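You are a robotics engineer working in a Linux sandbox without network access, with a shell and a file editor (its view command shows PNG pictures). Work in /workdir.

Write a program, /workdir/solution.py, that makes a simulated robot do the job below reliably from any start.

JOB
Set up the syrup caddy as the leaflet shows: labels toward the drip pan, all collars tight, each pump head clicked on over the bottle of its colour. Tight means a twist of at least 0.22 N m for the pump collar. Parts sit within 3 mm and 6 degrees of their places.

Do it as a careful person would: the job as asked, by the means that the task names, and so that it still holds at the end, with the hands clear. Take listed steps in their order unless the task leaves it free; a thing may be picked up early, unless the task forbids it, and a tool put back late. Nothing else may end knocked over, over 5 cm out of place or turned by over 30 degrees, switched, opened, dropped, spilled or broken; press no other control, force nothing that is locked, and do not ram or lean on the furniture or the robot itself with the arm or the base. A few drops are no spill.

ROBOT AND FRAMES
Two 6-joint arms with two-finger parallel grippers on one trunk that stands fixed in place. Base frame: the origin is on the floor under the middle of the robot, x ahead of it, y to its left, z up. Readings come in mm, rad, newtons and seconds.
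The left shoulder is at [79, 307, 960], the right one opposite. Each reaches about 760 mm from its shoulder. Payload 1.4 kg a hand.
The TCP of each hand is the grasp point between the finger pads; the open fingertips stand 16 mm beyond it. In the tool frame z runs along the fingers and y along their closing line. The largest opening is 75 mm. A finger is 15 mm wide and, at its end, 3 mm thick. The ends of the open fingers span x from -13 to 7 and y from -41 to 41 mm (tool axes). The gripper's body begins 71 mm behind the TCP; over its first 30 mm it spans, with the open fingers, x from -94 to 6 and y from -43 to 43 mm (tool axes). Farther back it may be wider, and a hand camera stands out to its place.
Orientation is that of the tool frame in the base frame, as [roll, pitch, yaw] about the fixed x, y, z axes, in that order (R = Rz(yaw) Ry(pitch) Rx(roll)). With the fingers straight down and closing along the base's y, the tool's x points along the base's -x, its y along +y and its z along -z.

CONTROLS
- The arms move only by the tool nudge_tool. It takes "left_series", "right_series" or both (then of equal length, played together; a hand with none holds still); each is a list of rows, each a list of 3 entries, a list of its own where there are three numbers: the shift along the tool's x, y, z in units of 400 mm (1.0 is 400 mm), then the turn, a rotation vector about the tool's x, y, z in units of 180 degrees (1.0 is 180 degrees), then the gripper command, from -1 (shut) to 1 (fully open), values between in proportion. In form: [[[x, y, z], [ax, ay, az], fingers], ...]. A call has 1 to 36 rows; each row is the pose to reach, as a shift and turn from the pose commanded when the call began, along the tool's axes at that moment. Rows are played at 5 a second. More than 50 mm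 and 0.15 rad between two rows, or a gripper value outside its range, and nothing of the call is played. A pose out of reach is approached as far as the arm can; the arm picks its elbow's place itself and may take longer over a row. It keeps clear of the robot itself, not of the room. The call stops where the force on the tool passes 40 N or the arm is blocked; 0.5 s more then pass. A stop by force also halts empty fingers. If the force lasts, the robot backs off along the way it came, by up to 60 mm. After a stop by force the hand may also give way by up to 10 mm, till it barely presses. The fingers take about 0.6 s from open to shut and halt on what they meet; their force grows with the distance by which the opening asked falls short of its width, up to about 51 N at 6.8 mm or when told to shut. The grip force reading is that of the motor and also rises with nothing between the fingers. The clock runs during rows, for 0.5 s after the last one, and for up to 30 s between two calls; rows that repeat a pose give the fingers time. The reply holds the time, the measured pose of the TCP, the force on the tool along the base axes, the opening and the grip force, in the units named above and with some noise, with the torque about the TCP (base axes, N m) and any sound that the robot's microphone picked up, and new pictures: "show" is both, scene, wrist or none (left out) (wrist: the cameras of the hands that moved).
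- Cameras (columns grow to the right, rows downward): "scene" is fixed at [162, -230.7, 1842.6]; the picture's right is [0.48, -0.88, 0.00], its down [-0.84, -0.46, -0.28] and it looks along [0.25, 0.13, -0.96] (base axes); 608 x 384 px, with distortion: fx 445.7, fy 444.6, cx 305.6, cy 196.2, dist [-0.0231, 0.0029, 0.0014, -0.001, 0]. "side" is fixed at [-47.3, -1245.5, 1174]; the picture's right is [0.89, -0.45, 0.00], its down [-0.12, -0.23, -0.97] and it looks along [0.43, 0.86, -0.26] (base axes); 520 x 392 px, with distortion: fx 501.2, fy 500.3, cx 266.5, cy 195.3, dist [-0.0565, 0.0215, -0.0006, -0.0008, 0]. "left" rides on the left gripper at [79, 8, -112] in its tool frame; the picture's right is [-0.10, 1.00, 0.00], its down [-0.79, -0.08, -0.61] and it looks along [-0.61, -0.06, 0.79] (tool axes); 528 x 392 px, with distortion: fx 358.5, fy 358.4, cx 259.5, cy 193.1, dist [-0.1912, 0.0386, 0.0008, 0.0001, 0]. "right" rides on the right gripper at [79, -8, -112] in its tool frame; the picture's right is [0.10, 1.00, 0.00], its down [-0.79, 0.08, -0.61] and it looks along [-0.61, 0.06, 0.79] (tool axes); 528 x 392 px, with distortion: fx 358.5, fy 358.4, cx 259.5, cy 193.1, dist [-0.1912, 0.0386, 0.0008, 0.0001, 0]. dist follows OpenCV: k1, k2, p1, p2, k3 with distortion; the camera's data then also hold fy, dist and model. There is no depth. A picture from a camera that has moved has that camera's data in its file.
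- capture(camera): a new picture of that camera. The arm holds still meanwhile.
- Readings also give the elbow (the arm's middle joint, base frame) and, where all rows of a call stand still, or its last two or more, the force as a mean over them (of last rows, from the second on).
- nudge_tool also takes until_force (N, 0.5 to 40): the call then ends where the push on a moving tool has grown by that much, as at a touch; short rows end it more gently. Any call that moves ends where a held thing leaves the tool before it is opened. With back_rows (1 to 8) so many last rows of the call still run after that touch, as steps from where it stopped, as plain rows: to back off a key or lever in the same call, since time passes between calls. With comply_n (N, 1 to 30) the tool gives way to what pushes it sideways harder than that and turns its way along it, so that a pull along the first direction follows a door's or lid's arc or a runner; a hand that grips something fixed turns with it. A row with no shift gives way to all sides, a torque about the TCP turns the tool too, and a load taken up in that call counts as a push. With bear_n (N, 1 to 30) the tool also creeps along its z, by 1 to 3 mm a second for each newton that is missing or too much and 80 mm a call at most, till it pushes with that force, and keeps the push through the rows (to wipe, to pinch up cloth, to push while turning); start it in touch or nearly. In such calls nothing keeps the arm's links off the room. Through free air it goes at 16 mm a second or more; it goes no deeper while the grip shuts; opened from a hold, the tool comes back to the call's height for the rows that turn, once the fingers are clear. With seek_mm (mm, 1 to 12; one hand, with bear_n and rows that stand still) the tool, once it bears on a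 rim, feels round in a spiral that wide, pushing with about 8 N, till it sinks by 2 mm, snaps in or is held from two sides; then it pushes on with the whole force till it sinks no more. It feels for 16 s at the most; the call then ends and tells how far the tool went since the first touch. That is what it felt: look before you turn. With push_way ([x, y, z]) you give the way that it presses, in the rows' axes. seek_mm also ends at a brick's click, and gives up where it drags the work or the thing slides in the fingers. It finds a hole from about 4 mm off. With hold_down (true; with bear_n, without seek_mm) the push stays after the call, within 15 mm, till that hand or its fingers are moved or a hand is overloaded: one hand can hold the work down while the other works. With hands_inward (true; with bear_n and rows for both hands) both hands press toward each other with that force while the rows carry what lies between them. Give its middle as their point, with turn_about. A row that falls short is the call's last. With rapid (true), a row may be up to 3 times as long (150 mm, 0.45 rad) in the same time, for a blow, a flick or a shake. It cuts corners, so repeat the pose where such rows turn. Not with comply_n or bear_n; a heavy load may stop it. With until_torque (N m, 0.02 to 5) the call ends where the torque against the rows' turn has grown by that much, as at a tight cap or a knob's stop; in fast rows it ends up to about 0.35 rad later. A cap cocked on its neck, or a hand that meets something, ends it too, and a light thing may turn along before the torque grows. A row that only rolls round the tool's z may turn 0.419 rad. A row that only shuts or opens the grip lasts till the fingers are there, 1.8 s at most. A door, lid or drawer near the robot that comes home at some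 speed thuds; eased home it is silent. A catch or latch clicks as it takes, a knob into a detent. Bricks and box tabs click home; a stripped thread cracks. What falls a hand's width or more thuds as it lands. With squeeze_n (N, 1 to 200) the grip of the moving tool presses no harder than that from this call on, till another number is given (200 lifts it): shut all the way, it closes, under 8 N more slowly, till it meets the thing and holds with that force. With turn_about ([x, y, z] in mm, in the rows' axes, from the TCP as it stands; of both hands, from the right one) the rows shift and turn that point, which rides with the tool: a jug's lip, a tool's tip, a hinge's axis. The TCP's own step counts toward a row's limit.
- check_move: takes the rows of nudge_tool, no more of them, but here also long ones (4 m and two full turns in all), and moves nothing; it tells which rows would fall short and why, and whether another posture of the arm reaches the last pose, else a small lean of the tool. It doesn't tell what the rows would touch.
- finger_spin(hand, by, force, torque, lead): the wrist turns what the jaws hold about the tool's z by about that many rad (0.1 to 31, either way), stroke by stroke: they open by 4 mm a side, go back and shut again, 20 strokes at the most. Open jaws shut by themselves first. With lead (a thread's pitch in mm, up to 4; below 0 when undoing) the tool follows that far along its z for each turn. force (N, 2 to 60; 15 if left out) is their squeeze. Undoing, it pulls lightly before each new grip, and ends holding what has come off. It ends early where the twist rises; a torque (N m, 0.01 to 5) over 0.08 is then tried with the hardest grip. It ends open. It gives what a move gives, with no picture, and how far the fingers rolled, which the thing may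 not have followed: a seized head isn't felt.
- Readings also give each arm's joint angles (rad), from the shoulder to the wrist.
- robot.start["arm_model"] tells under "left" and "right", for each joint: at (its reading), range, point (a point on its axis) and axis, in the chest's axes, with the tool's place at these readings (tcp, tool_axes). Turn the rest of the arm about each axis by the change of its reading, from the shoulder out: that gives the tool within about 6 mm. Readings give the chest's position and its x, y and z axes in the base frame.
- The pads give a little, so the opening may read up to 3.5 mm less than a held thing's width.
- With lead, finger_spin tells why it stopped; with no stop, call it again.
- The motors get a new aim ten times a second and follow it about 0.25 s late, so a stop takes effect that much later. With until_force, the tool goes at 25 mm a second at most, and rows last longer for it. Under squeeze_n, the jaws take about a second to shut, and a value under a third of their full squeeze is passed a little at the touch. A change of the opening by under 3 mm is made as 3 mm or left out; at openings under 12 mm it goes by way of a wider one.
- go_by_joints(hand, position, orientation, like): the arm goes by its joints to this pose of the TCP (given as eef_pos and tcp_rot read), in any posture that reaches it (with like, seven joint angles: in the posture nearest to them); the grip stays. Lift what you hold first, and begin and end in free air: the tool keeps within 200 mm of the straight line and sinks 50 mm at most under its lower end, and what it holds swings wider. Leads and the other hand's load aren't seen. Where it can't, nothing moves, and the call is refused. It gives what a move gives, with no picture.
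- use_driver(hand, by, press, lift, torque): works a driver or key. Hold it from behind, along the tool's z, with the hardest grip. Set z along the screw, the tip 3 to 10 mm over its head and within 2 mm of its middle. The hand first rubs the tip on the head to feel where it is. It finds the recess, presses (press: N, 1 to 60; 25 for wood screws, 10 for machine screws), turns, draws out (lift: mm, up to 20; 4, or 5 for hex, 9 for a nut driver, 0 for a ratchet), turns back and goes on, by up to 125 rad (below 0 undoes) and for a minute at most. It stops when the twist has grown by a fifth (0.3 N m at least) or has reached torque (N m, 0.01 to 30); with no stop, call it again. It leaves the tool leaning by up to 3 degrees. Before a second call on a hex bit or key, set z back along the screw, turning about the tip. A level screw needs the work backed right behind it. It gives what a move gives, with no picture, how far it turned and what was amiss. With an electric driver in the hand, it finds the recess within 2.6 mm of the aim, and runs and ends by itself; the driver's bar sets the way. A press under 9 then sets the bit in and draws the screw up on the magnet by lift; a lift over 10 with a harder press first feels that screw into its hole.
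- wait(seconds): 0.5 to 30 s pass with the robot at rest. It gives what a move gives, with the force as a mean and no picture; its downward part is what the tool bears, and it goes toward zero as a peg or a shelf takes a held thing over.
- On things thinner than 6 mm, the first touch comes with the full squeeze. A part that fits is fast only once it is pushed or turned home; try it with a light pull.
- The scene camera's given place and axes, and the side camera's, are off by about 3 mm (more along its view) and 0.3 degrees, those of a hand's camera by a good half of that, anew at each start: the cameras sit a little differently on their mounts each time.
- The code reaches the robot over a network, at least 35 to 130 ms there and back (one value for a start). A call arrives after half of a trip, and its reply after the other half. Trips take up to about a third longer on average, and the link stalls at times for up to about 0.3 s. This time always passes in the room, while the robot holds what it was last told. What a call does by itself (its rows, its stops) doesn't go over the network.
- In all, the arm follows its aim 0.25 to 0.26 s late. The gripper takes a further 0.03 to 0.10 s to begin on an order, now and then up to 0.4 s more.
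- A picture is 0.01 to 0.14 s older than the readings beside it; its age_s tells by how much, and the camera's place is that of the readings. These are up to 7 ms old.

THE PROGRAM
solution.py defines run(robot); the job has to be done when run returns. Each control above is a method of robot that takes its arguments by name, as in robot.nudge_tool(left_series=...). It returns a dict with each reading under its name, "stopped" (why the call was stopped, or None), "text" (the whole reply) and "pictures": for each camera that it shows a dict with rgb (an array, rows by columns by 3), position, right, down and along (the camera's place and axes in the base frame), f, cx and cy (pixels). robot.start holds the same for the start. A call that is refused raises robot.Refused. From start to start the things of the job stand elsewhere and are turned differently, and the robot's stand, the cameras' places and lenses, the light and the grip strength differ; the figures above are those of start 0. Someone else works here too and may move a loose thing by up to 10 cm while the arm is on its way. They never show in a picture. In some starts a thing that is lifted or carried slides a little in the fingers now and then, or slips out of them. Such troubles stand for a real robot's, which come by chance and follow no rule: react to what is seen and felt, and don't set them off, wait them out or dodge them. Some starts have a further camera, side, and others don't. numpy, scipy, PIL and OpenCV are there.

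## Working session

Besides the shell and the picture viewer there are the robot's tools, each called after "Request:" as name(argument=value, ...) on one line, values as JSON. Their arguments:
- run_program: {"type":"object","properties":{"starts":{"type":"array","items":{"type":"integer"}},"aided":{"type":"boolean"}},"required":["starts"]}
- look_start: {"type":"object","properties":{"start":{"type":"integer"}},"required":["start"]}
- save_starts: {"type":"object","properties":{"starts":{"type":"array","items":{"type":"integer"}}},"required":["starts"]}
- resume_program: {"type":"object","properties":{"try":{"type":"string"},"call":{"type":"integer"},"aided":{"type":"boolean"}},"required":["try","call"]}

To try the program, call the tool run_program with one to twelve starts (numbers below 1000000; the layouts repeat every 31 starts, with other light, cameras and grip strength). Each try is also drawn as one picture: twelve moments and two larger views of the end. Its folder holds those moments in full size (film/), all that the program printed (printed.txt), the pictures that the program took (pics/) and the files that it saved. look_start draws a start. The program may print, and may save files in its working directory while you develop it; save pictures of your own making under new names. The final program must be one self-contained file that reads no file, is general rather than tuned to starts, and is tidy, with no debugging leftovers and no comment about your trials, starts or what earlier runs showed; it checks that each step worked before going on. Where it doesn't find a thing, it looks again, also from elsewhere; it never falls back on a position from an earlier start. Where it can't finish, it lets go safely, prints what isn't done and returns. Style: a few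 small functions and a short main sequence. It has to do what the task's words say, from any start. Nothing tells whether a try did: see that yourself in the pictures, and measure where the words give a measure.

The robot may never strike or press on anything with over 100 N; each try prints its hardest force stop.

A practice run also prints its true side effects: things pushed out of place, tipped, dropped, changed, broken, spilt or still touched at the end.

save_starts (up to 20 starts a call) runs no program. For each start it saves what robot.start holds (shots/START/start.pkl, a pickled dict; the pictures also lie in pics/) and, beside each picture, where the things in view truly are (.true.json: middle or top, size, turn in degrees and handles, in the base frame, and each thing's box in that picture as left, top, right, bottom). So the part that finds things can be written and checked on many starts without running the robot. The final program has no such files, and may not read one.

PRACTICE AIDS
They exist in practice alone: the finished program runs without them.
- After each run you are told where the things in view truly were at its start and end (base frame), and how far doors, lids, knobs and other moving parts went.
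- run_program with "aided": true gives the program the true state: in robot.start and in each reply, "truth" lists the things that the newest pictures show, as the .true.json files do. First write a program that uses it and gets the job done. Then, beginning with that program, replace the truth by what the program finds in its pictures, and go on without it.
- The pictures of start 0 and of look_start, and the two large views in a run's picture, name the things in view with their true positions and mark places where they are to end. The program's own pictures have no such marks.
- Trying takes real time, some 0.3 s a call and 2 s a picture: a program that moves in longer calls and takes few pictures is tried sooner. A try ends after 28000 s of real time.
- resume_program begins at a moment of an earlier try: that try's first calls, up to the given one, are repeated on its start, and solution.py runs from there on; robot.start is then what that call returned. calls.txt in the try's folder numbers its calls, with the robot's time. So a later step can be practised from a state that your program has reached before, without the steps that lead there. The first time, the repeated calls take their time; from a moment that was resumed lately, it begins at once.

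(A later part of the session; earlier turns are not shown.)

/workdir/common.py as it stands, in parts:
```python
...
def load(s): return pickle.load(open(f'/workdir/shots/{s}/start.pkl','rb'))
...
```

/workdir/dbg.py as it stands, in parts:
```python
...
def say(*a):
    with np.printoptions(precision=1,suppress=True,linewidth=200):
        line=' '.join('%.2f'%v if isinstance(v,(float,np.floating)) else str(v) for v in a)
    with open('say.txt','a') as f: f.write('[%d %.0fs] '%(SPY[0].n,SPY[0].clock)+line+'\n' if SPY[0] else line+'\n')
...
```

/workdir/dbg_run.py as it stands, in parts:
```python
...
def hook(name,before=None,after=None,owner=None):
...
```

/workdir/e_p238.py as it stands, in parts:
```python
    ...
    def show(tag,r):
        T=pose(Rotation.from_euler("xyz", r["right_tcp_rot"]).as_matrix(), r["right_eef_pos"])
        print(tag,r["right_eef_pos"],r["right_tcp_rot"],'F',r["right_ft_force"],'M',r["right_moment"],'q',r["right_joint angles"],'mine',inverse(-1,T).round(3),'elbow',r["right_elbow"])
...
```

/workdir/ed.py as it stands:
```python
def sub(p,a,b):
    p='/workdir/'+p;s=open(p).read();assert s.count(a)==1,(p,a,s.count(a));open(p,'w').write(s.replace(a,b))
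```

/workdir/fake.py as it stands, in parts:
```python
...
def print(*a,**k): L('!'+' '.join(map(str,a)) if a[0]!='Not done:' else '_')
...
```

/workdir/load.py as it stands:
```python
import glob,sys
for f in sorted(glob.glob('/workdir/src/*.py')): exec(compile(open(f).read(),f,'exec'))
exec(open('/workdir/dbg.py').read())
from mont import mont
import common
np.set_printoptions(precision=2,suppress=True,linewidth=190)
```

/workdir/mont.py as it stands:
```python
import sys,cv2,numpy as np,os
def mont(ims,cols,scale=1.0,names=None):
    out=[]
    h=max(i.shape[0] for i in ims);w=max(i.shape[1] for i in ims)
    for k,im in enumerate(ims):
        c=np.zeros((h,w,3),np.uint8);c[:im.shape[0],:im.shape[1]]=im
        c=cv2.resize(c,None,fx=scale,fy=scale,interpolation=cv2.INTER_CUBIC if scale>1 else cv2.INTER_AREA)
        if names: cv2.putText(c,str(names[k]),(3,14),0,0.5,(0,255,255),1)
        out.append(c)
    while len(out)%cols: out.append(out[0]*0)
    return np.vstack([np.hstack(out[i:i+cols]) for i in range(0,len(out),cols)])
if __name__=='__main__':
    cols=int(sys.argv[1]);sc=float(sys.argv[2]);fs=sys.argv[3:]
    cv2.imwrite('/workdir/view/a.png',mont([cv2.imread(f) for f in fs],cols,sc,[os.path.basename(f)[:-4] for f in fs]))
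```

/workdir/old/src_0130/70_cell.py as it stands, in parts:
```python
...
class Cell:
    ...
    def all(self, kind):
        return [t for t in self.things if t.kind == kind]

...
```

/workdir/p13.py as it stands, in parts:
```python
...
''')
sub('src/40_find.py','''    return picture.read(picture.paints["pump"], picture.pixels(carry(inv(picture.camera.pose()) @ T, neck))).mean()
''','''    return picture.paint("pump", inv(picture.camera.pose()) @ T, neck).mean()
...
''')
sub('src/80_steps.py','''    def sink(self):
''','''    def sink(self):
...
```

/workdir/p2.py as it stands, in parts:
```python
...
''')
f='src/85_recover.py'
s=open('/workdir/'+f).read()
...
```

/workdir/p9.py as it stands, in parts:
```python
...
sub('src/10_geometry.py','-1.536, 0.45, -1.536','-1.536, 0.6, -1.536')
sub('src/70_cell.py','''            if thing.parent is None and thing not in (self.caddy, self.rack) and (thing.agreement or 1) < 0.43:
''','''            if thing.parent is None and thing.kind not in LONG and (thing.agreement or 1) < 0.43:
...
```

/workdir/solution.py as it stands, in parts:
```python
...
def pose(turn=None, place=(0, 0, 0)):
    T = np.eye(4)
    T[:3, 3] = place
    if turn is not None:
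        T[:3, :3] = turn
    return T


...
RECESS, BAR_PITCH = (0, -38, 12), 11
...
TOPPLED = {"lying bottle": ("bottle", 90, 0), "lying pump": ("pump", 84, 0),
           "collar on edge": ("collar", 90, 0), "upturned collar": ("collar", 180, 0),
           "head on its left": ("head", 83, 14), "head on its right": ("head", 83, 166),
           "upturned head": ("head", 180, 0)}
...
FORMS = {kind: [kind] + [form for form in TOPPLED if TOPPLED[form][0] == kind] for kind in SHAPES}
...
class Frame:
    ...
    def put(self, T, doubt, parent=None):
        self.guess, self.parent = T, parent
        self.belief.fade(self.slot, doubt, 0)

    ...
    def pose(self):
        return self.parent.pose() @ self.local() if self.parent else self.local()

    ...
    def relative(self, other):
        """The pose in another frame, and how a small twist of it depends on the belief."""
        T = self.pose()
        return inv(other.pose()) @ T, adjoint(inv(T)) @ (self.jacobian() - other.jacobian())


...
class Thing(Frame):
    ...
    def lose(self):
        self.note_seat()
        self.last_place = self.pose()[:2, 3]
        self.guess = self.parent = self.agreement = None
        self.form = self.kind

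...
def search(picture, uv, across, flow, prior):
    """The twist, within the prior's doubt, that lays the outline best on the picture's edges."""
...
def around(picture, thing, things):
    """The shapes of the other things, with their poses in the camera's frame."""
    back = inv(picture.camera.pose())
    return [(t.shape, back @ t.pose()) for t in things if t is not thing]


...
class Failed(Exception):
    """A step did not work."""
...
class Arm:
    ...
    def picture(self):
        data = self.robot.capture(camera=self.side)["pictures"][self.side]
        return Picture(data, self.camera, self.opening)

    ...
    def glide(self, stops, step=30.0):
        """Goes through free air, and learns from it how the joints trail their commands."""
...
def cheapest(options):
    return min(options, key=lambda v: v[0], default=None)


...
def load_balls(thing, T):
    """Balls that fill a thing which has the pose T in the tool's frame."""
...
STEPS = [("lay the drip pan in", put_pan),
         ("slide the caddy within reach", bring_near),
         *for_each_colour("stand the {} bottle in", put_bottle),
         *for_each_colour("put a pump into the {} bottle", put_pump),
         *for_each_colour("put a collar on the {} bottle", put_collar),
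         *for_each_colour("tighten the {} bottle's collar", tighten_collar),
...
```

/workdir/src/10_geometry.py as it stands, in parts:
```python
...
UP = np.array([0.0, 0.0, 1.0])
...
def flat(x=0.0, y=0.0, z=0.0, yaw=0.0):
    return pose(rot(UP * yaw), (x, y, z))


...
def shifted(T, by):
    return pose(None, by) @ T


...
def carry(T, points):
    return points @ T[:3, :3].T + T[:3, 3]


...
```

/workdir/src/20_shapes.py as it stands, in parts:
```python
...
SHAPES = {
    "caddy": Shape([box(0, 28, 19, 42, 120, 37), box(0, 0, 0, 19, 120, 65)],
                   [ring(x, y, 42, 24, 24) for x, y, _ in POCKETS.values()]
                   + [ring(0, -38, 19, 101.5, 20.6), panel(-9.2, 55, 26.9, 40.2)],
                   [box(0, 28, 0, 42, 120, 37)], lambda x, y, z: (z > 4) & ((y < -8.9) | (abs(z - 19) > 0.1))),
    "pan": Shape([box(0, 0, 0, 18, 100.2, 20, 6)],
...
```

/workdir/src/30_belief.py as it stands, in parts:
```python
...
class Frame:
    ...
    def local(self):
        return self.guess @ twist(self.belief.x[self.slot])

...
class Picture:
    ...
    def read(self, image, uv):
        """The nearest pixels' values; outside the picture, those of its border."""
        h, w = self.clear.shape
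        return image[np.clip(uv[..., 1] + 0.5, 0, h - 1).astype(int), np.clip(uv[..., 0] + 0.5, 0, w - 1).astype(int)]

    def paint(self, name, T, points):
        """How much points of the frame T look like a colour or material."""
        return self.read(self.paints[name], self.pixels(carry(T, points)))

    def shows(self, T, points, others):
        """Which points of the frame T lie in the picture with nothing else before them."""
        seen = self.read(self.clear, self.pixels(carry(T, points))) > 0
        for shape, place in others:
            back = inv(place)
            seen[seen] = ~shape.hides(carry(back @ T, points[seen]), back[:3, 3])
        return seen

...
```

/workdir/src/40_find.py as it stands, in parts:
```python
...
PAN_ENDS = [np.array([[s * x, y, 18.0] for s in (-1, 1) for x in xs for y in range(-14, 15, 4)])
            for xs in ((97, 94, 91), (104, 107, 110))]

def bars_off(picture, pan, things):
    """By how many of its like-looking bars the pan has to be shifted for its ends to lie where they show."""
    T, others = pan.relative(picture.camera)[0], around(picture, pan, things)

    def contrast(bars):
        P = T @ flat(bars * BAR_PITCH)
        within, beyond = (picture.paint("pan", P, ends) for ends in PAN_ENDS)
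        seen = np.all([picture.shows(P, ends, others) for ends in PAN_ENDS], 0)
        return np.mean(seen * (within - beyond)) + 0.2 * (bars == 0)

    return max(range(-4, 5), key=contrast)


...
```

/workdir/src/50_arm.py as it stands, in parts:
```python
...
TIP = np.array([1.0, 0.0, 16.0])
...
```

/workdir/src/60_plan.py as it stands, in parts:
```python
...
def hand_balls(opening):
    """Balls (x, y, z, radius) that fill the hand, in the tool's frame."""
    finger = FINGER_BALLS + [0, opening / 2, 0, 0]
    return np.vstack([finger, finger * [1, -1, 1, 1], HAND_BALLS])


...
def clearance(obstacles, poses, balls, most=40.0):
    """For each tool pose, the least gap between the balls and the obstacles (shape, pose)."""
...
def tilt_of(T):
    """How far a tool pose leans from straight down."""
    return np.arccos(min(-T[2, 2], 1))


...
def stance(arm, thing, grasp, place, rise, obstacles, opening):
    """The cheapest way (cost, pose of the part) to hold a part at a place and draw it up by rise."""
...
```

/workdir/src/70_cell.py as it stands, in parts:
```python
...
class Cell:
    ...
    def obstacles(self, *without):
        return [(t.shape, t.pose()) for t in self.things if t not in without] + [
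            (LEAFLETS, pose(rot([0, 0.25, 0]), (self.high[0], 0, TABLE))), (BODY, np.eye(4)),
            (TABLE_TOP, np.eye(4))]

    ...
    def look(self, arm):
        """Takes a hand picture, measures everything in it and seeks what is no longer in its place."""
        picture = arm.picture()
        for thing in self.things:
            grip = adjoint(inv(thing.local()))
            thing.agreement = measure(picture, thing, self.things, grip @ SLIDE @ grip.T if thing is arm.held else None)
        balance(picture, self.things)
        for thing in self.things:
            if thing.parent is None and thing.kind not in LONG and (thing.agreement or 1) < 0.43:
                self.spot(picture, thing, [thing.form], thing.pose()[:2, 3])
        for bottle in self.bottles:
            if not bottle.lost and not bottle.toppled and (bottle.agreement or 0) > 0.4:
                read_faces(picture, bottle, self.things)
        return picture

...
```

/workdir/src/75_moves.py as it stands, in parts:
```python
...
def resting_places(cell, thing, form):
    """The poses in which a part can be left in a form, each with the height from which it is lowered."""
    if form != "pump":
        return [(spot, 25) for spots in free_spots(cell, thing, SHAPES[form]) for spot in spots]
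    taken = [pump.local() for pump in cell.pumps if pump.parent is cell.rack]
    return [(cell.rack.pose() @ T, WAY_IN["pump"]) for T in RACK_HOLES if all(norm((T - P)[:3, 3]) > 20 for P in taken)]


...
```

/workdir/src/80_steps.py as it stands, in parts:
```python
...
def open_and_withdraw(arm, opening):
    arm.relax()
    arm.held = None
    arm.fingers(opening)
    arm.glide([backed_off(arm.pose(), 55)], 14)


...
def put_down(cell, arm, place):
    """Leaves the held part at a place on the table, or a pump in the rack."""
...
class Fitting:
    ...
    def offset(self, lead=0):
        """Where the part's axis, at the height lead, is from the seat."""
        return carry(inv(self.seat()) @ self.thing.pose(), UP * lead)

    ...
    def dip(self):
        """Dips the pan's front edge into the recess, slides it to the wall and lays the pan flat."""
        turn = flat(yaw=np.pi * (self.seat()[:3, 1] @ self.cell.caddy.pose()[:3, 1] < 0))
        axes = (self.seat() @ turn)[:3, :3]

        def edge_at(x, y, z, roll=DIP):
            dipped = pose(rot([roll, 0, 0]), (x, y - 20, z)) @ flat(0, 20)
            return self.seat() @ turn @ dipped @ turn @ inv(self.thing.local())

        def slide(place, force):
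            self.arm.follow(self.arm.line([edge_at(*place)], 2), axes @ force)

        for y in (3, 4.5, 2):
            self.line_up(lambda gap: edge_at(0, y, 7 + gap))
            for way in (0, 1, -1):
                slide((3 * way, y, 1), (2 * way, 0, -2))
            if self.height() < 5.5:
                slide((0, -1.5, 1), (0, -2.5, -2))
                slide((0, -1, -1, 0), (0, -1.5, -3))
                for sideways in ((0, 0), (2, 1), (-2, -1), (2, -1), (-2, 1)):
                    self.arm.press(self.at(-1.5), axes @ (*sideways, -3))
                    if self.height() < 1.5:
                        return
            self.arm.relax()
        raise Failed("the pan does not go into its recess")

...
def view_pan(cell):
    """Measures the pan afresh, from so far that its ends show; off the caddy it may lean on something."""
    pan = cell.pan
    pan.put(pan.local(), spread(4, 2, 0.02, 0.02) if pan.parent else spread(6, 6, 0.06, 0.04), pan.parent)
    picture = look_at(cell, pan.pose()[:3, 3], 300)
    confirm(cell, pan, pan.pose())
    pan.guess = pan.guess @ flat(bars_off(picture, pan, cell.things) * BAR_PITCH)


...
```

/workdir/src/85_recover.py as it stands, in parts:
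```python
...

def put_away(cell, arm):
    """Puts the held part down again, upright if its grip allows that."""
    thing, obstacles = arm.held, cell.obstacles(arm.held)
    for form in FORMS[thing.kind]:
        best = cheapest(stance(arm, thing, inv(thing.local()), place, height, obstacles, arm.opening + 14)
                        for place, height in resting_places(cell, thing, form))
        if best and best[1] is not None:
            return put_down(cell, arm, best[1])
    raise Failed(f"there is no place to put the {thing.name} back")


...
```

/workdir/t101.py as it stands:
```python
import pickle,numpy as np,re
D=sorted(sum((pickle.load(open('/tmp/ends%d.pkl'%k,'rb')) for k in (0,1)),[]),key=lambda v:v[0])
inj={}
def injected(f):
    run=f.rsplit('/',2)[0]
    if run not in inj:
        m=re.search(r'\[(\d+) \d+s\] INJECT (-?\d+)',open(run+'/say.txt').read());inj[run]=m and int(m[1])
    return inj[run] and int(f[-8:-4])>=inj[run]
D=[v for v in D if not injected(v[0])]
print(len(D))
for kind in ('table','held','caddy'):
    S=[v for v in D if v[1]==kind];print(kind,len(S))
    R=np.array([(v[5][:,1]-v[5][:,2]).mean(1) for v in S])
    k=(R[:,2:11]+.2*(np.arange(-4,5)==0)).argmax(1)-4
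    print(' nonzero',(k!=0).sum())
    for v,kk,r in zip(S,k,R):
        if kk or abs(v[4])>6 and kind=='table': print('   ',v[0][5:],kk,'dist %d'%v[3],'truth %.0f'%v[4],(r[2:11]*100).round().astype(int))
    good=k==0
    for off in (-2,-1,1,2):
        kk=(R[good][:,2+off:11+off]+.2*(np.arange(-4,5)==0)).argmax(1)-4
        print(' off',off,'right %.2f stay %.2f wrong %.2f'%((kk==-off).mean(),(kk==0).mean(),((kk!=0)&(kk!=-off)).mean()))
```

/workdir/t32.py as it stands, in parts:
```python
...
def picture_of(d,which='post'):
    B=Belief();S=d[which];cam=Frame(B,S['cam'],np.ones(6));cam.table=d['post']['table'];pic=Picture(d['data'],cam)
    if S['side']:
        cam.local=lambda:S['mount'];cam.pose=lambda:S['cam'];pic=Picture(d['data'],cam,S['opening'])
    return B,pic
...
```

```bash
cd /workdir; cat > t102.py <<'E'
exec(open('/workdir/load.py').read())
import pickle
class Unpk(pickle.Unpickler):
    def persistent_load(s,k): return None if k=='spy' else globals()[k]
c=Unpk(open('runs/046_start56/o/0425.cell','rb')).load()
arm=c.arms[1];t=arm.held;G=inv(t.local())
print('tip in pan',carry(G,TIP),'tilt',np.degrees(tilt_of(G)),G)
P=resting_places(c,t,'pan');print(len(P))
ob=c.obstacles(t)
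for up in (0,2,4,6,10):
    r=[stance(arm,t,G,shifted(p,UP*up),h,ob,arm.opening+14)[0] for p,h in P];print(up,np.isfinite(r).sum(),min(r))
print([round(float(clearance([o],[P[0][0]@G],hand_balls(54))[0]),1) for o in ob])
E
python3 t102.py; cat > t103.py <<'E'
import pickle,numpy as np,re
exec(open('t101.py').read().split("print(len(D))")[0])
S=[v for v in D if v[1]=='table']
for name,fn in dict(old=lambda r:(r[:,1]-r[:,2]).mean(1),tab=lambda r:np.minimum(r[:,1],r[:,4]).mean(1),both=lambda r:(r[:,1]-r[:,2]+r[:,4]-r[:,3]).mean(1)/2,mx=lambda r:(r[:,1]-r[:,2]).max(1)/2).items():
  for dist in (250,350):
    Q=[v for v in S if v[3]<dist];R=np.array([fn(v[5]) for v in Q])
    for bias in (.2,.25,.3):
      for m in (2,4):
        w=np.arange(-m,m+1);k=(R[:,6-m:7+m]+bias*(w==0)).argmax(1)-m;good=k==0;res=[]
        for off in (-1,1):
            kk=(R[good][:,6-m+off:7+m+off]+bias*(w==0)).argmax(1)-m
            res.append('%.2f/%.3f'%((kk==-off).mean(),((kk!=0)&(kk!=-off)).mean()))
        print(name,dist,bias,m,len(Q),*res,sorted({v[0][5:].split('/')[0].replace('start','')+':%d'%a for v,a in zip(Q,k) if a}))
E
python3 t103.py | cut -c1-220
```

```text
tip in pan [-9.7  -1.43  1.08] tilt 26.41704096330117 [[ -0.9    0.01   0.44 -15.92]
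 [ -0.     1.    -0.02  -1.17]
 [ -0.44  -0.01  -0.9   15.85]
 [  0.     0.     0.     1.  ]]
9
0 0 inf
2 7 2.0156680883503193
4 7 1.1826100951972802
6 7 0.8800288695412708
10 7 0.6285832387804766
[40.0, 38.6, 40.0, 40.0, 40.0, 40.0, 40.0, 40.0, 40.0, 40.0, 40.0, 40.0, 40.0, 40.0, 40.0, 40.0, -0.8]
old 250 0.2 2 299 0.89/0.010 0.88/0.007 ['019_0:-1', '023_127:-1', '036_44:-1', '038_243:1', '043_43:-1', '046_56:-1', '046_56:1']
old 250 0.2 4 299 0.90/0.011 0.89/0.014 ['019_0:-1', '023_127:-1', '036_44:-1', '038_243:1', '041_60:4', '043_43:-1', '046_56:-1', '046_56:1']
old 250 0.25 2 299 0.86/0.014 0.86/0.010 ['019_0:-1', '036_44:-1', '043_43:-1', '046_56:-1', '046_56:1']
old 250 0.25 4 299 0.87/0.014 0.87/0.021 ['019_0:-1', '036_44:-1', '041_60:4', '043_43:-1', '046_56:-1', '046_56:1']
old 250 0.3 2 299 0.84/0.007 0.85/0.007 ['019_0:-1', '036_44:-1', '043_43:-1', '046_56:-1', '046_56:1']
old 250 0.3 4 299 0.84/0.007 0.85/0.014 ['019_0:-1', '036_44:-1', '043_43:-1', '046_56:-1', '046_56:1']
old 350 0.2 2 473 0.89/0.013 0.89/0.004 ['019_0:-1', '023_127:-1', '028_313:1', '036_44:-1', '038_243:1', '043_43:-1', '046_56:-1', '046_56:1']
old 350 0.2 4 473 0.89/0.015 0.89/0.011 ['019_0:-1', '023_127:-1', '028_313:1', '036_44:-1', '038_243:1', '041_60:4', '043_43:-1', '046_56:-1', '046_56:1']
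old 350 0.25 2 473 0.86/0.013 0.86/0.007 ['019_0:-1', '028_313:1', '036_44:-1', '043_43:-1', '046_56:-1', '046_56:1']
old 350 0.25 4 473 0.86/0.013 0.86/0.013 ['019_0:-1', '028_313:1', '036_44:-1', '041_60:4', '043_43:-1', '046_56:-1', '046_56:1']
old 350 0.3 2 473 0.84/0.009 0.85/0.004 ['019_0:-1', '028_313:1', '036_44:-1', '043_43:-1', '046_56:-1', '046_56:1']
old 350 0.3 4 473 0.84/0.009 0.85/0.009 ['019_0:-1', '028_313:1', '036_44:-1', '043_43:-1', '046_56:-1', '046_56:1']
tab 250 0.2 2 299 0.87/0.021 0.82/0.003 ['019_0:-1', '036_44:-1', '043_43:-1', '046_56:-1', '046_56:1']
tab 250 0.2 4 299 0.87/0.032 0.83/0.007 ['019_0:-1', '036_44:-1', '041_60:4', '043_43:-1', '046_56:-1', '046_56:1']
tab 250 0.25 2 299 0.83/0.017 0.80/0.000 ['019_0:-1', '036_44:-1', '043_43:-1', '046_56:-1', '046_56:1']
tab 250 0.25 4 299 0.84/0.028 0.80/0.000 ['019_0:-1', '036_44:-1', '041_60:4', '043_43:-1', '046_56:-1', '046_56:1']
tab 250 0.3 2 299 0.78/0.010 0.78/0.000 ['019_0:-1', '036_44:-1', '043_43:-1', '046_56:-1', '046_56:1']
tab 250 0.3 4 299 0.78/0.014 0.78/0.000 ['019_0:-1', '036_44:-1', '041_60:4', '043_43:-1', '046_56:-1', '046_56:1']
tab 350 0.2 2 473 0.87/0.017 0.83/0.002 ['019_0:-1', '028_313:1', '036_44:-1', '043_43:-1', '046_56:-1', '046_56:1']
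tab 350 0.2 4 473 0.88/0.024 0.84/0.004 ['019_0:-1', '028_313:1', '036_44:-1', '041_60:4', '043_43:-1', '046_56:-1', '046_56:1']
tab 350 0.25 2 473 0.84/0.015 0.81/0.000 ['019_0:-1', '028_313:1', '036_44:-1', '043_43:-1', '046_56:-1', '046_56:1']
tab 350 0.25 4 473 0.84/0.022 0.81/0.000 ['019_0:-1', '028_313:1', '036_44:-1', '041_60:4', '043_43:-1', '046_56:-1', '046_56:1']
tab 350 0.3 2 473 0.79/0.013 0.80/0.000 ['019_0:-1', '028_313:1', '036_44:-1', '043_43:-1', '046_56:-1', '046_56:1']
tab 350 0.3 4 473 0.80/0.015 0.80/0.000 ['019_0:-1', '028_313:1', '036_44:-1', '041_60:4', '043_43:-1', '046_56:-1', '046_56:1']
both 250 0.2 2 299 0.90/0.003 0.88/0.000 ['019_0:-1', '036_44:-1', '043_43:-1', '046_56:-1', '046_56:1']
both 250 0.2 4 299 0.91/0.003 0.89/0.003 ['019_0:-1', '036_44:-1', '041_60:4', '043_43:-1', '046_56:-1', '046_56:1']
both 250 0.25 2 299 0.88/0.000 0.85/0.000 ['019_0:-1', '036_44:-1', '043_43:-1', '046_56:-1', '046_56:1']
both 250 0.25 4 299 0.88/0.000 0.86/0.007 ['019_0:-1', '036_44:-1', '041_60:4', '043_43:-1', '046_56:-1', '046_56:1']
both 250 0.3 2 299 0.85/0.000 0.82/0.000 ['019_0:-1', '036_44:-1', '043_43:-1', '046_56:-1', '046_56:1']
both 250 0.3 4 299 0.85/0.000 0.82/0.007 ['019_0:-1', '036_44:-1', '043_43:-1', '046_56:-1', '046_56:1']
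both 350 0.2 2 473 0.90/0.004 0.88/0.000 ['019_0:-1', '028_313:1', '036_44:-1', '043_43:-1', '046_56:-1', '046_56:1']
both 350 0.2 4 473 0.90/0.004 0.89/0.002 ['019_0:-1', '028_313:1', '036_44:-1', '041_60:4', '043_43:-1', '046_56:-1', '046_56:1']
both 350 0.25 2 473 0.87/0.002 0.85/0.000 ['019_0:-1', '028_313:1', '036_44:-1', '043_43:-1', '046_56:-1', '046_56:1']
both 350 0.25 4 473 0.87/0.002 0.86/0.004 ['019_0:-1', '028_313:1', '036_44:-1', '041_60:4', '043_43:-1', '046_56:-1', '046_56:1']
both 350 0.3 2 473 0.84/0.002 0.83/0.000 ['019_0:-1', '028_313:1', '036_44:-1', '043_43:-1', '046_56:-1', '046_56:1']
both 350 0.3 4 473 0.84/0.002 0.83/0.004 ['019_0:-1', '028_313:1', '036_44:-1', '043_43:-1', '046_56:-1', '046_56:1']
mx 250 0.2 2 299 0.88/0.014 0.88/0.007 ['019_0:-1', '023_127:-1', '036_44:-1', '038_243:1', '043_43:-1', '046_56:-1', '046_56:1']
mx 250 0.2 4 299 0.89/0.014 0.89/0.014 ['019_0:-1', '023_127:-1', '036_44:-1', '038_243:1', '041_60:4', '043_43:-1', '046_56:-1', '046_56:1']
mx 250 0.25 2 299 0.86/0.014 0.86/0.010 ['019_0:-1', '036_44:-1', '043_43:-1', '046_56:-1', '046_56:1']
mx 250 0.25 4 299 0.86/0.014 0.87/0.021 ['019_0:-1', '036_44:-1', '041_60:4', '043_43:-1', '046_56:-1', '046_56:1']
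mx 250 0.3 2 299 0.84/0.007 0.84/0.007 ['019_0:-1', '036_44:-1', '043_43:-1', '046_56:-1', '046_56:1']
mx 250 0.3 4 299 0.84/0.007 0.84/0.010 ['019_0:-1', '036_44:-1', '043_43:-1', '046_56:-1', '046_56:1']
mx 350 0.2 2 473 0.88/0.013 0.88/0.004 ['019_0:-1', '023_127:-1', '028_313:1', '036_44:-1', '038_243:1', '043_43:-1', '046_56:-1', '046_56:1']
mx 350 0.2 4 473 0.88/0.013 0.88/0.011 ['019_0:-1', '023_127:-1', '028_313:1', '036_44:-1', '038_243:1', '041_60:4', '043_43:-1', '046_56:-1', '046_56:1']
mx 350 0.25 2 473 0.86/0.011 0.86/0.007 ['019_0:-1', '028_313:1', '036_44:-1', '043_43:-1', '046_56:-1', '046_56:1']
mx 350 0.25 4 473 0.86/0.011 0.86/0.013 ['019_0:-1', '028_313:1', '036_44:-1', '041_60:4', '043_43:-1', '046_56:-1', '046_56:1']
mx 350 0.3 2 473 0.83/0.007 0.84/0.004 ['019_0:-1', '028_313:1', '036_44:-1', '043_43:-1', '046_56:-1', '046_56:1']
mx 350 0.3 4 473 0.83/0.007 0.84/0.007 ['019_0:-1', '028_313:1', '036_44:-1', '043_43:-1', '046_56:-1', '046_56:1']
```

```bash
cd /workdir; cat > t104.py <<'E'
import pickle,numpy as np,re
exec(open('t101.py').read().split("print(len(D))")[0])
S=[v for v in D if v[1]=='table']
fn=lambda r:(r[:,1]-r[:,2]+r[:,4]-r[:,3]).mean(1)/2
for lo,dist in ((0,250),(250,350),(350,999)):
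    Q=[v for v in S if lo<=v[3]<dist];R=np.array([fn(v[5]) for v in Q])
    for bias in (.15,.2,.25):
      for m in (1,2):
        w=np.arange(-m,m+1);k=(R[:,6-m:7+m]+bias*(w==0)).argmax(1)-m;good=k==0;res=[]
        for off in (-1,1):
            kk=(R[good][:,6-m+off:7+m+off]+bias*(w==0)).argmax(1)-m
            res.append('%.2f/%.3f'%((kk==-off).mean(),((kk!=0)&(kk!=-off)).mean()))
        print(dist,bias,m,len(Q),*res,sorted({v[0][5:].split('/')[0].replace('start','')+':%d'%a for v,a in zip(Q,k) if a}))
E
python3 t104.py | cut -c1-200
cat > t105.py <<'E'
exec(open('/workdir/t32.py').read().split("class C")[0])
import re
for run in sorted(glob.glob('runs/04[1-4]_*')):
    txt=open(run+'/say.txt').read()
    for m in re.finditer(r'\[(\d+) \d+s\] VIEW (.*)',txt):
        d=pickle.load(open(run+'/o/%04d.pkl'%int(m[1]),'rb'));S=d['post'];P={k:(T,h,a) for k,c,T,h,a,*_ in S['things']}
        if 'pan' not in P: continue
        B,pic=picture_of(d);back=inv(S['cam']);others=[(SHAPES[k],back@T) for k,c,T,*_ in S['things'] if k!='pan']
        out=[]
        for var in (0,1,2):
          r=[]
          for k in range(-4,5):
            T=back@P['pan'][0]@flat(11*k);seen=pic.shows(T,PAN_ENDS[0],others)&pic.shows(T,PAN_ENDS[1],others)
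            f=[lambda p:pic.paint('pan',T,p),lambda p:(pic.paint('pan',T,p)-pic.paint('table',T,p))/2,lambda p:(pic.paint('pan',T,p)-pic.paint('table',T,p)-pic.paint('caddy',T,p))/2][var]
            r.append((seen*(f(PAN_ENDS[0])-f(PAN_ENDS[1]))).mean())
          r=np.array(r);o=np.argsort(-r);out.append('%+d %.2f/%.2f'%(o[0]-4,r[o[0]],r[o[1]]))
        tr=[x for x in d['truth'] if 'drip pan' in x['name'] and 'size' in x]
        print(run[5:],m[1],'z%d'%P['pan'][0][2,3],'e %.0f'%carry(inv(P['pan'][0]),np.array(tr[0]['centre'],float))[0] if tr else '',' | '.join(out))
E
python3 t105.py
```

```text
250 0.15 1 299 0.93/0.000 0.90/0.000 ['019_0:-1', '036_44:-1', '043_43:-1', '046_56:-1', '046_56:1']
250 0.15 2 299 0.93/0.003 0.90/0.007 ['019_0:-1', '036_44:-1', '043_43:-1', '046_56:-1', '046_56:1']
250 0.2 1 299 0.90/0.000 0.88/0.000 ['019_0:-1', '036_44:-1', '043_43:-1', '046_56:-1', '046_56:1']
250 0.2 2 299 0.90/0.003 0.88/0.000 ['019_0:-1', '036_44:-1', '043_43:-1', '046_56:-1', '046_56:1']
250 0.25 1 299 0.88/0.000 0.85/0.000 ['019_0:-1', '036_44:-1', '043_43:-1', '046_56:-1', '046_56:1']
250 0.25 2 299 0.88/0.000 0.85/0.000 ['019_0:-1', '036_44:-1', '043_43:-1', '046_56:-1', '046_56:1']
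350 0.15 1 174 0.93/0.012 0.91/0.000 ['028_313:1', '046_56:1']
350 0.15 2 174 0.93/0.012 0.91/0.000 ['028_313:1', '046_56:1']
350 0.2 1 174 0.89/0.006 0.88/0.000 ['028_313:1', '046_56:1']
350 0.2 2 174 0.89/0.006 0.88/0.000 ['028_313:1', '046_56:1']
350 0.25 1 174 0.85/0.006 0.85/0.000 ['028_313:1', '046_56:1']
350 0.25 2 174 0.85/0.006 0.85/0.000 ['028_313:1', '046_56:1']
999 0.15 1 104 0.71/0.097 0.73/0.010 ['019_12:1']
999 0.15 2 104 0.74/0.053 0.75/0.063 ['019_12:1', '029_315:-2']
999 0.2 1 104 0.69/0.097 0.67/0.010 ['019_12:1']
999 0.2 2 104 0.69/0.082 0.70/0.010 ['019_12:1', '029_315:-2']
999 0.25 1 104 0.66/0.097 0.62/0.010 ['019_12:1']
999 0.25 2 104 0.66/0.082 0.65/0.010 ['019_12:1', '029_315:-2']
041_start45 91 z754 e -16 -1 0.66/0.09 | -1 0.53/0.18 | -1 0.66/0.12
041_start47 59 z753 e 12 +1 0.63/0.11 | +1 0.44/0.31 | +1 0.69/0.08
041_start52 78 z753 e -34 -3 0.76/0.16 | -3 0.60/0.18 | -3 0.70/0.22
041_start52 106 z751 e 1 +0 0.98/0.04 | +0 0.61/0.17 | +0 0.92/0.09
041_start57 99 z755 e 15 +2 1.00/0.01 | +2 0.75/0.17 | +2 0.99/0.05
041_start57 128 z752 e 6 +0 0.77/0.21 | +0 0.38/0.30 | +0 0.88/0.11
041_start60 113 z753 e 20 +2 1.00/0.06 | +2 0.72/0.21 | +2 0.97/0.04
041_start60 138 z750 e -3 +0 1.00/0.08 | +0 0.61/0.15 | +0 0.90/0.08
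042_start45 110 z751  +0 0.97/0.12 | +0 0.62/0.29 | +0 0.86/0.16
042_start46 184 z751  +0 0.92/0.14 | +0 0.55/0.29 | +0 0.81/0.17
042_start47 115 z751  +0 0.90/0.20 | +0 0.44/0.31 | +0 0.91/0.13
042_start50 61 z752  -3 0.74/0.19 | -3 0.54/0.26 | -3 0.65/0.14
042_start50 88 z751  +0 0.99/0.16 | +0 0.48/0.22 | +0 0.84/0.17
042_start54 93 z751  -2 0.71/0.16 | -2 0.53/0.11 | -2 0.75/0.13
042_start54 122 z752  -2 0.69/0.13 | -2 0.54/0.14 | -2 0.71/0.12
042_start54 149 z752  +0 0.95/0.09 | +0 0.55/0.15 | +0 0.90/0.09
043_start43 39 z752  -3 0.92/0.13 | -3 0.69/0.34 | -3 0.86/0.11
043_start43 94 z751  +0 0.90/0.20 | +0 0.49/0.32 | +0 0.84/0.14
043_start44 88 z740  -2 0.47/0.13 | -2 0.47/0.09 | -2 0.47/0.09
043_start44 114 z752  +0 0.81/0.29 | +0 0.47/0.31 | +0 0.87/0.19
043_start45 76 z753  -2 0.71/0.08 | -2 0.58/0.20 | -2 0.71/0.14
043_start45 102 z751  +0 0.95/0.17 | +0 0.60/0.30 | +0 0.85/0.14
043_start46 88 z740  +1 0.15/0.12 | +1 0.13/0.09 | +1 0.14/0.09
043_start46 97 z740  +1 0.10/0.04 | +1 0.09/0.02 | +1 0.09/0.02
043_start46 106 z740  +0 0.14/0.03 | +0 0.13/0.05 | +0 0.13/0.05
043_start48 78 z740  -2 0.48/0.13 | -2 0.49/0.08 | -2 0.49/0.08
043_start48 106 z752  +0 0.94/0.17 | +0 0.55/0.24 | +0 0.81/0.18
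043_start49 63 z740  +2 0.62/0.07 | +2 0.62/0.08 | +2 0.62/0.08
043_start49 89 z751  +0 0.92/0.11 | +0 0.53/0.16 | +0 0.81/0.10
043_start51 85 z740  +3 0.10/0.07 | +3 0.21/0.06 | +3 0.21/0.09
043_start51 94 z739  +0 0.37/0.15 | +0 0.27/0.07 | +0 0.24/0.16
043_start51 120 z752  +0 0.96/0.13 | +0 0.59/0.10 | +0 0.85/0.10
043_start54 73 z739  -2 0.39/0.12 | -2 0.32/0.06 | -2 0.33/0.06
043_start54 101 z752  +0 0.93/0.09 | +0 0.52/0.12 | +0 0.87/0.09
044_start46 84 z746  +1 0.27/0.07 | +1 0.19/0.06 | +1 0.27/0.05
044_start46 113 z751  +0 0.94/0.21 | +0 0.55/0.31 | +0 0.78/0.16
044_start51 96 z754  +1 0.64/0.23 | +1 0.37/0.31 | +1 0.58/0.17
044_start51 125 z751  +0 1.00/0.14 | +0 0.64/0.11 | +0 0.89/0.10
```

```bash
cd /workdir; cat > p14.py <<'E'
from ed import sub
sub('src/40_find.py','''def bars_off(picture, pan, things):
    """By how many of its like-looking bars the pan has to be shifted for its ends to lie where they show."""
    T, others = pan.relative(picture.camera)[0], around(picture, pan, things)

    def contrast(bars):
        P = T @ flat(bars * BAR_PITCH)
        within, beyond = (picture.paint("pan", P, ends) for ends in PAN_ENDS)
        seen = np.all([picture.shows(P, ends, others) for ends in PAN_ENDS], 0)
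        return np.mean(seen * (within - beyond)) + 0.2 * (bars == 0)

    return max(range(-4, 5), key=contrast)
''','''def match_ends(picture, pan, things, most):
    """Shifts the pan by up to so many of its like-looking bars, till its ends lie where a near picture shows them."""
    T, others = pan.relative(picture.camera)[0], around(picture, pan, things)

    def contrast(bars):
        P = T @ flat(bars * BAR_PITCH)
        within, beyond = ([picture.paint(name, P, ends) for name in ("pan", "table", "caddy")] for ends in PAN_ENDS)
        seen = np.all([picture.shows(P, ends, others) for ends in PAN_ENDS], 0)
        return np.mean(seen * ([0.5, -0.5, -0.5] @ np.subtract(within, beyond))) + 0.18 * (bars == 0)

    if norm(T[:3, 3]) < 350:
        pan.guess = pan.guess @ flat(max(range(-most, most + 1), key=contrast) * BAR_PITCH)
''')
sub('src/80_steps.py','''    pan.guess = pan.guess @ flat(bars_off(picture, pan, cell.things) * BAR_PITCH)
''','''    match_ends(picture, pan, cell.things, 4)
''')
sub('src/70_cell.py','''        for bottle in self.bottles:
            if not bottle.lost and not bottle.toppled''','''        if self.pan.parent is None and (self.pan.agreement or 0) > 0.45:
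            match_ends(picture, self.pan, self.things, 1)
        for bottle in self.bottles:
            if not bottle.lost and not bottle.toppled''')
sub('src/80_steps.py','''        """Dips the pan's front edge into the recess, slides it to the wall and lays the pan flat."""''',
'''        """Dips the pan's front edge into the recess; once its end walls hold it, slides it forward and lays it flat."""''')
sub('src/80_steps.py','''            if self.height() < 5.5:
                slide((0, -1.5, 1)''','''            if self.height() < 5.5 and abs(self.offset()[0]) < 5:
                slide((0, -1.5, 1)''')
sub('src/85_recover.py','''def put_away(cell, arm):
    """Puts the held part down again, upright if its grip allows that."""
    thing, obstacles = arm.held, cell.obstacles(arm.held)
    for form in FORMS[thing.kind]:
        best = cheapest(stance(arm, thing, inv(thing.local()), place, height, obstacles, arm.opening + 14)
                        for place, height in resting_places(cell, thing, form))
        if best and best[1] is not None:
            return put_down(cell, arm, best[1])
    raise Failed(f"there is no place to put the {thing.name} back")
''','''def leave_here(cell, arm):
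    """Lowers the held part to what lies under it and lets go of it."""
    thing, path = arm.held, [shifted(arm.pose(), -UP * by) for by in range(0, 400, 2)]
    balls = np.vstack([hand_balls(arm.opening), load_balls(thing, thing.local())])
    arm.glide([path[np.argmax(clearance(cell.obstacles(thing), path, balls) < 2)]], 8)
    thing.lose()
    open_and_withdraw(arm, arm.opening + 8)


def put_away(cell, arm):
    """Puts the held part down again, upright if its grip allows that, and a little high if the fingers need it."""
    thing, obstacles = arm.held, cell.obstacles(arm.held)
    for form in FORMS[thing.kind]:
        places = resting_places(cell, thing, form)
        for gap in (0, 4):
            best = cheapest(stance(arm, thing, inv(thing.local()), shifted(place, UP * gap), height, obstacles,
                                   arm.opening + 14) for place, height in places)
            if best and best[1] is not None:
                return put_down(cell, arm, best[1])
    leave_here(cell, arm)
''')
E
python3 p14.py; cp old/solution_045.py solution.py
cat > t106.py <<'E'
exec(open('/workdir/t32.py').read().split("class C")[0])
import re
D=sorted(sum((pickle.load(open('/tmp/ends%d.pkl'%k,'rb')) for k in (0,1)),[]),key=lambda v:v[0])
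res={}
for f,kind,a,dist,e,_ in D[int(sys.argv[1])::2]:
    if kind!='table' or a<.45 or dist>350: continue
    m=re.search(r'\[(\d+) \d+s\] INJECT',open(f.rsplit('/',2)[0]+'/say.txt').read())
    if m and int(f[-8:-4])>=int(m[1]): continue
    d=pickle.load(open(f,'rb'));S=d['post'];B,pic=picture_of(d);pic.camera.guess=S['cam'];ts=[]
    for k,c,T,*_ in S['things']:
        t=Thing(B,k if k not in TOPPLED else TOPPLED[k][0],c);t.form=k;t.put(T,np.ones(6));ts.append(t)
    pan=[t for t in ts if t.kind=='pan'][0];G=pan.guess;r=[]
    for off in (0,-1,1):
        pan.guess=G@flat(11*off);match_ends(pic,pan,ts,1);r.append(round((inv(G)@pan.guess)[0,3]/11))
    res.setdefault(tuple(r),[]).append(f[5:-4].replace('start','').replace('/o',''))
for k,v in sorted(res.items()): print(k,len(v),v[:8] if k[0] or abs(k[1])>1 or abs(k[2])>1 else '')
E
(python3 t106.py 0 > /tmp/a0 & python3 t106.py 1 >/tmp/a1; wait); cat /tmp/a0 /tmp/a1
```

```text
(-1, -1, 1) 4 ['019_0/0017', '036_44/0015', '043_43/0017', '046_56/0049']
(0, -2, 1) 1 ['029_317/0045']
(0, -1, 0) 4 
(0, -1, 1) 15 
(0, 0, 0) 207 
(0, 0, 1) 6 
(1, -1, 1) 1 ['046_56/0015']
(-1, -1, 1) 5 ['019_0/0015', '036_44/0017', '043_43/0015', '046_56/0029', '046_56/0051']
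(0, -2, 1) 1 ['029_317/0032']
(0, -1, 0) 4 
(0, -1, 1) 16 
(0, 0, 0) 190 
(0, 0, 1) 14 
(1, -1, 1) 4 ['028_313/0029', '028_313/0038', '046_56/0005', '046_56/0017']
```

```bash
cd /workdir; cat > e_bar.py <<'E'

S=int(os.getcwd().split('start')[-1]) if 'start' in os.getcwd() else 0
INJ=[]
def inject(c,arm,t,*a):
    if t.kind=='pan' and not INJ and S not in (56,43):
        d=11*(-1)**S;INJ.append(d);t.guess=t.guess@flat(d);say('INJECT',d)
hook('reach_for',inject)
G0=[None]
hook('match_ends',lambda pic,p,*a:G0.__setitem__(0,p.guess),lambda r,pic,p,*a:say('  ends',round((inv(G0[0])@p.guess)[0,3]/11)))
hook('leave_here',lambda c,a:say('LEAVE',a.held.name,a.held.pose()[:3,3]),lambda r,c,a:say('  left'))
if S in (58,59,61):
    del STEPS[3:]
    real_places=resting_places;DONE=[]
    def spoil(f,*a):
        if f.thing.kind not in DONE:
            DONE.append(f.thing.kind);globals()['resting_places']=lambda *a:[];raise Failed('injected')
    hook('line_up',None,spoil,Fitting)
    hook('leave_here',None,lambda *a:globals().__setitem__('resting_places',real_places))
else: del STEPS[1:]
E
cat src/*.py dbg.py dbg_run.py e_bar.py > solution.py; python3 -m py_compile solution.py
```

```text
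(no output)
```

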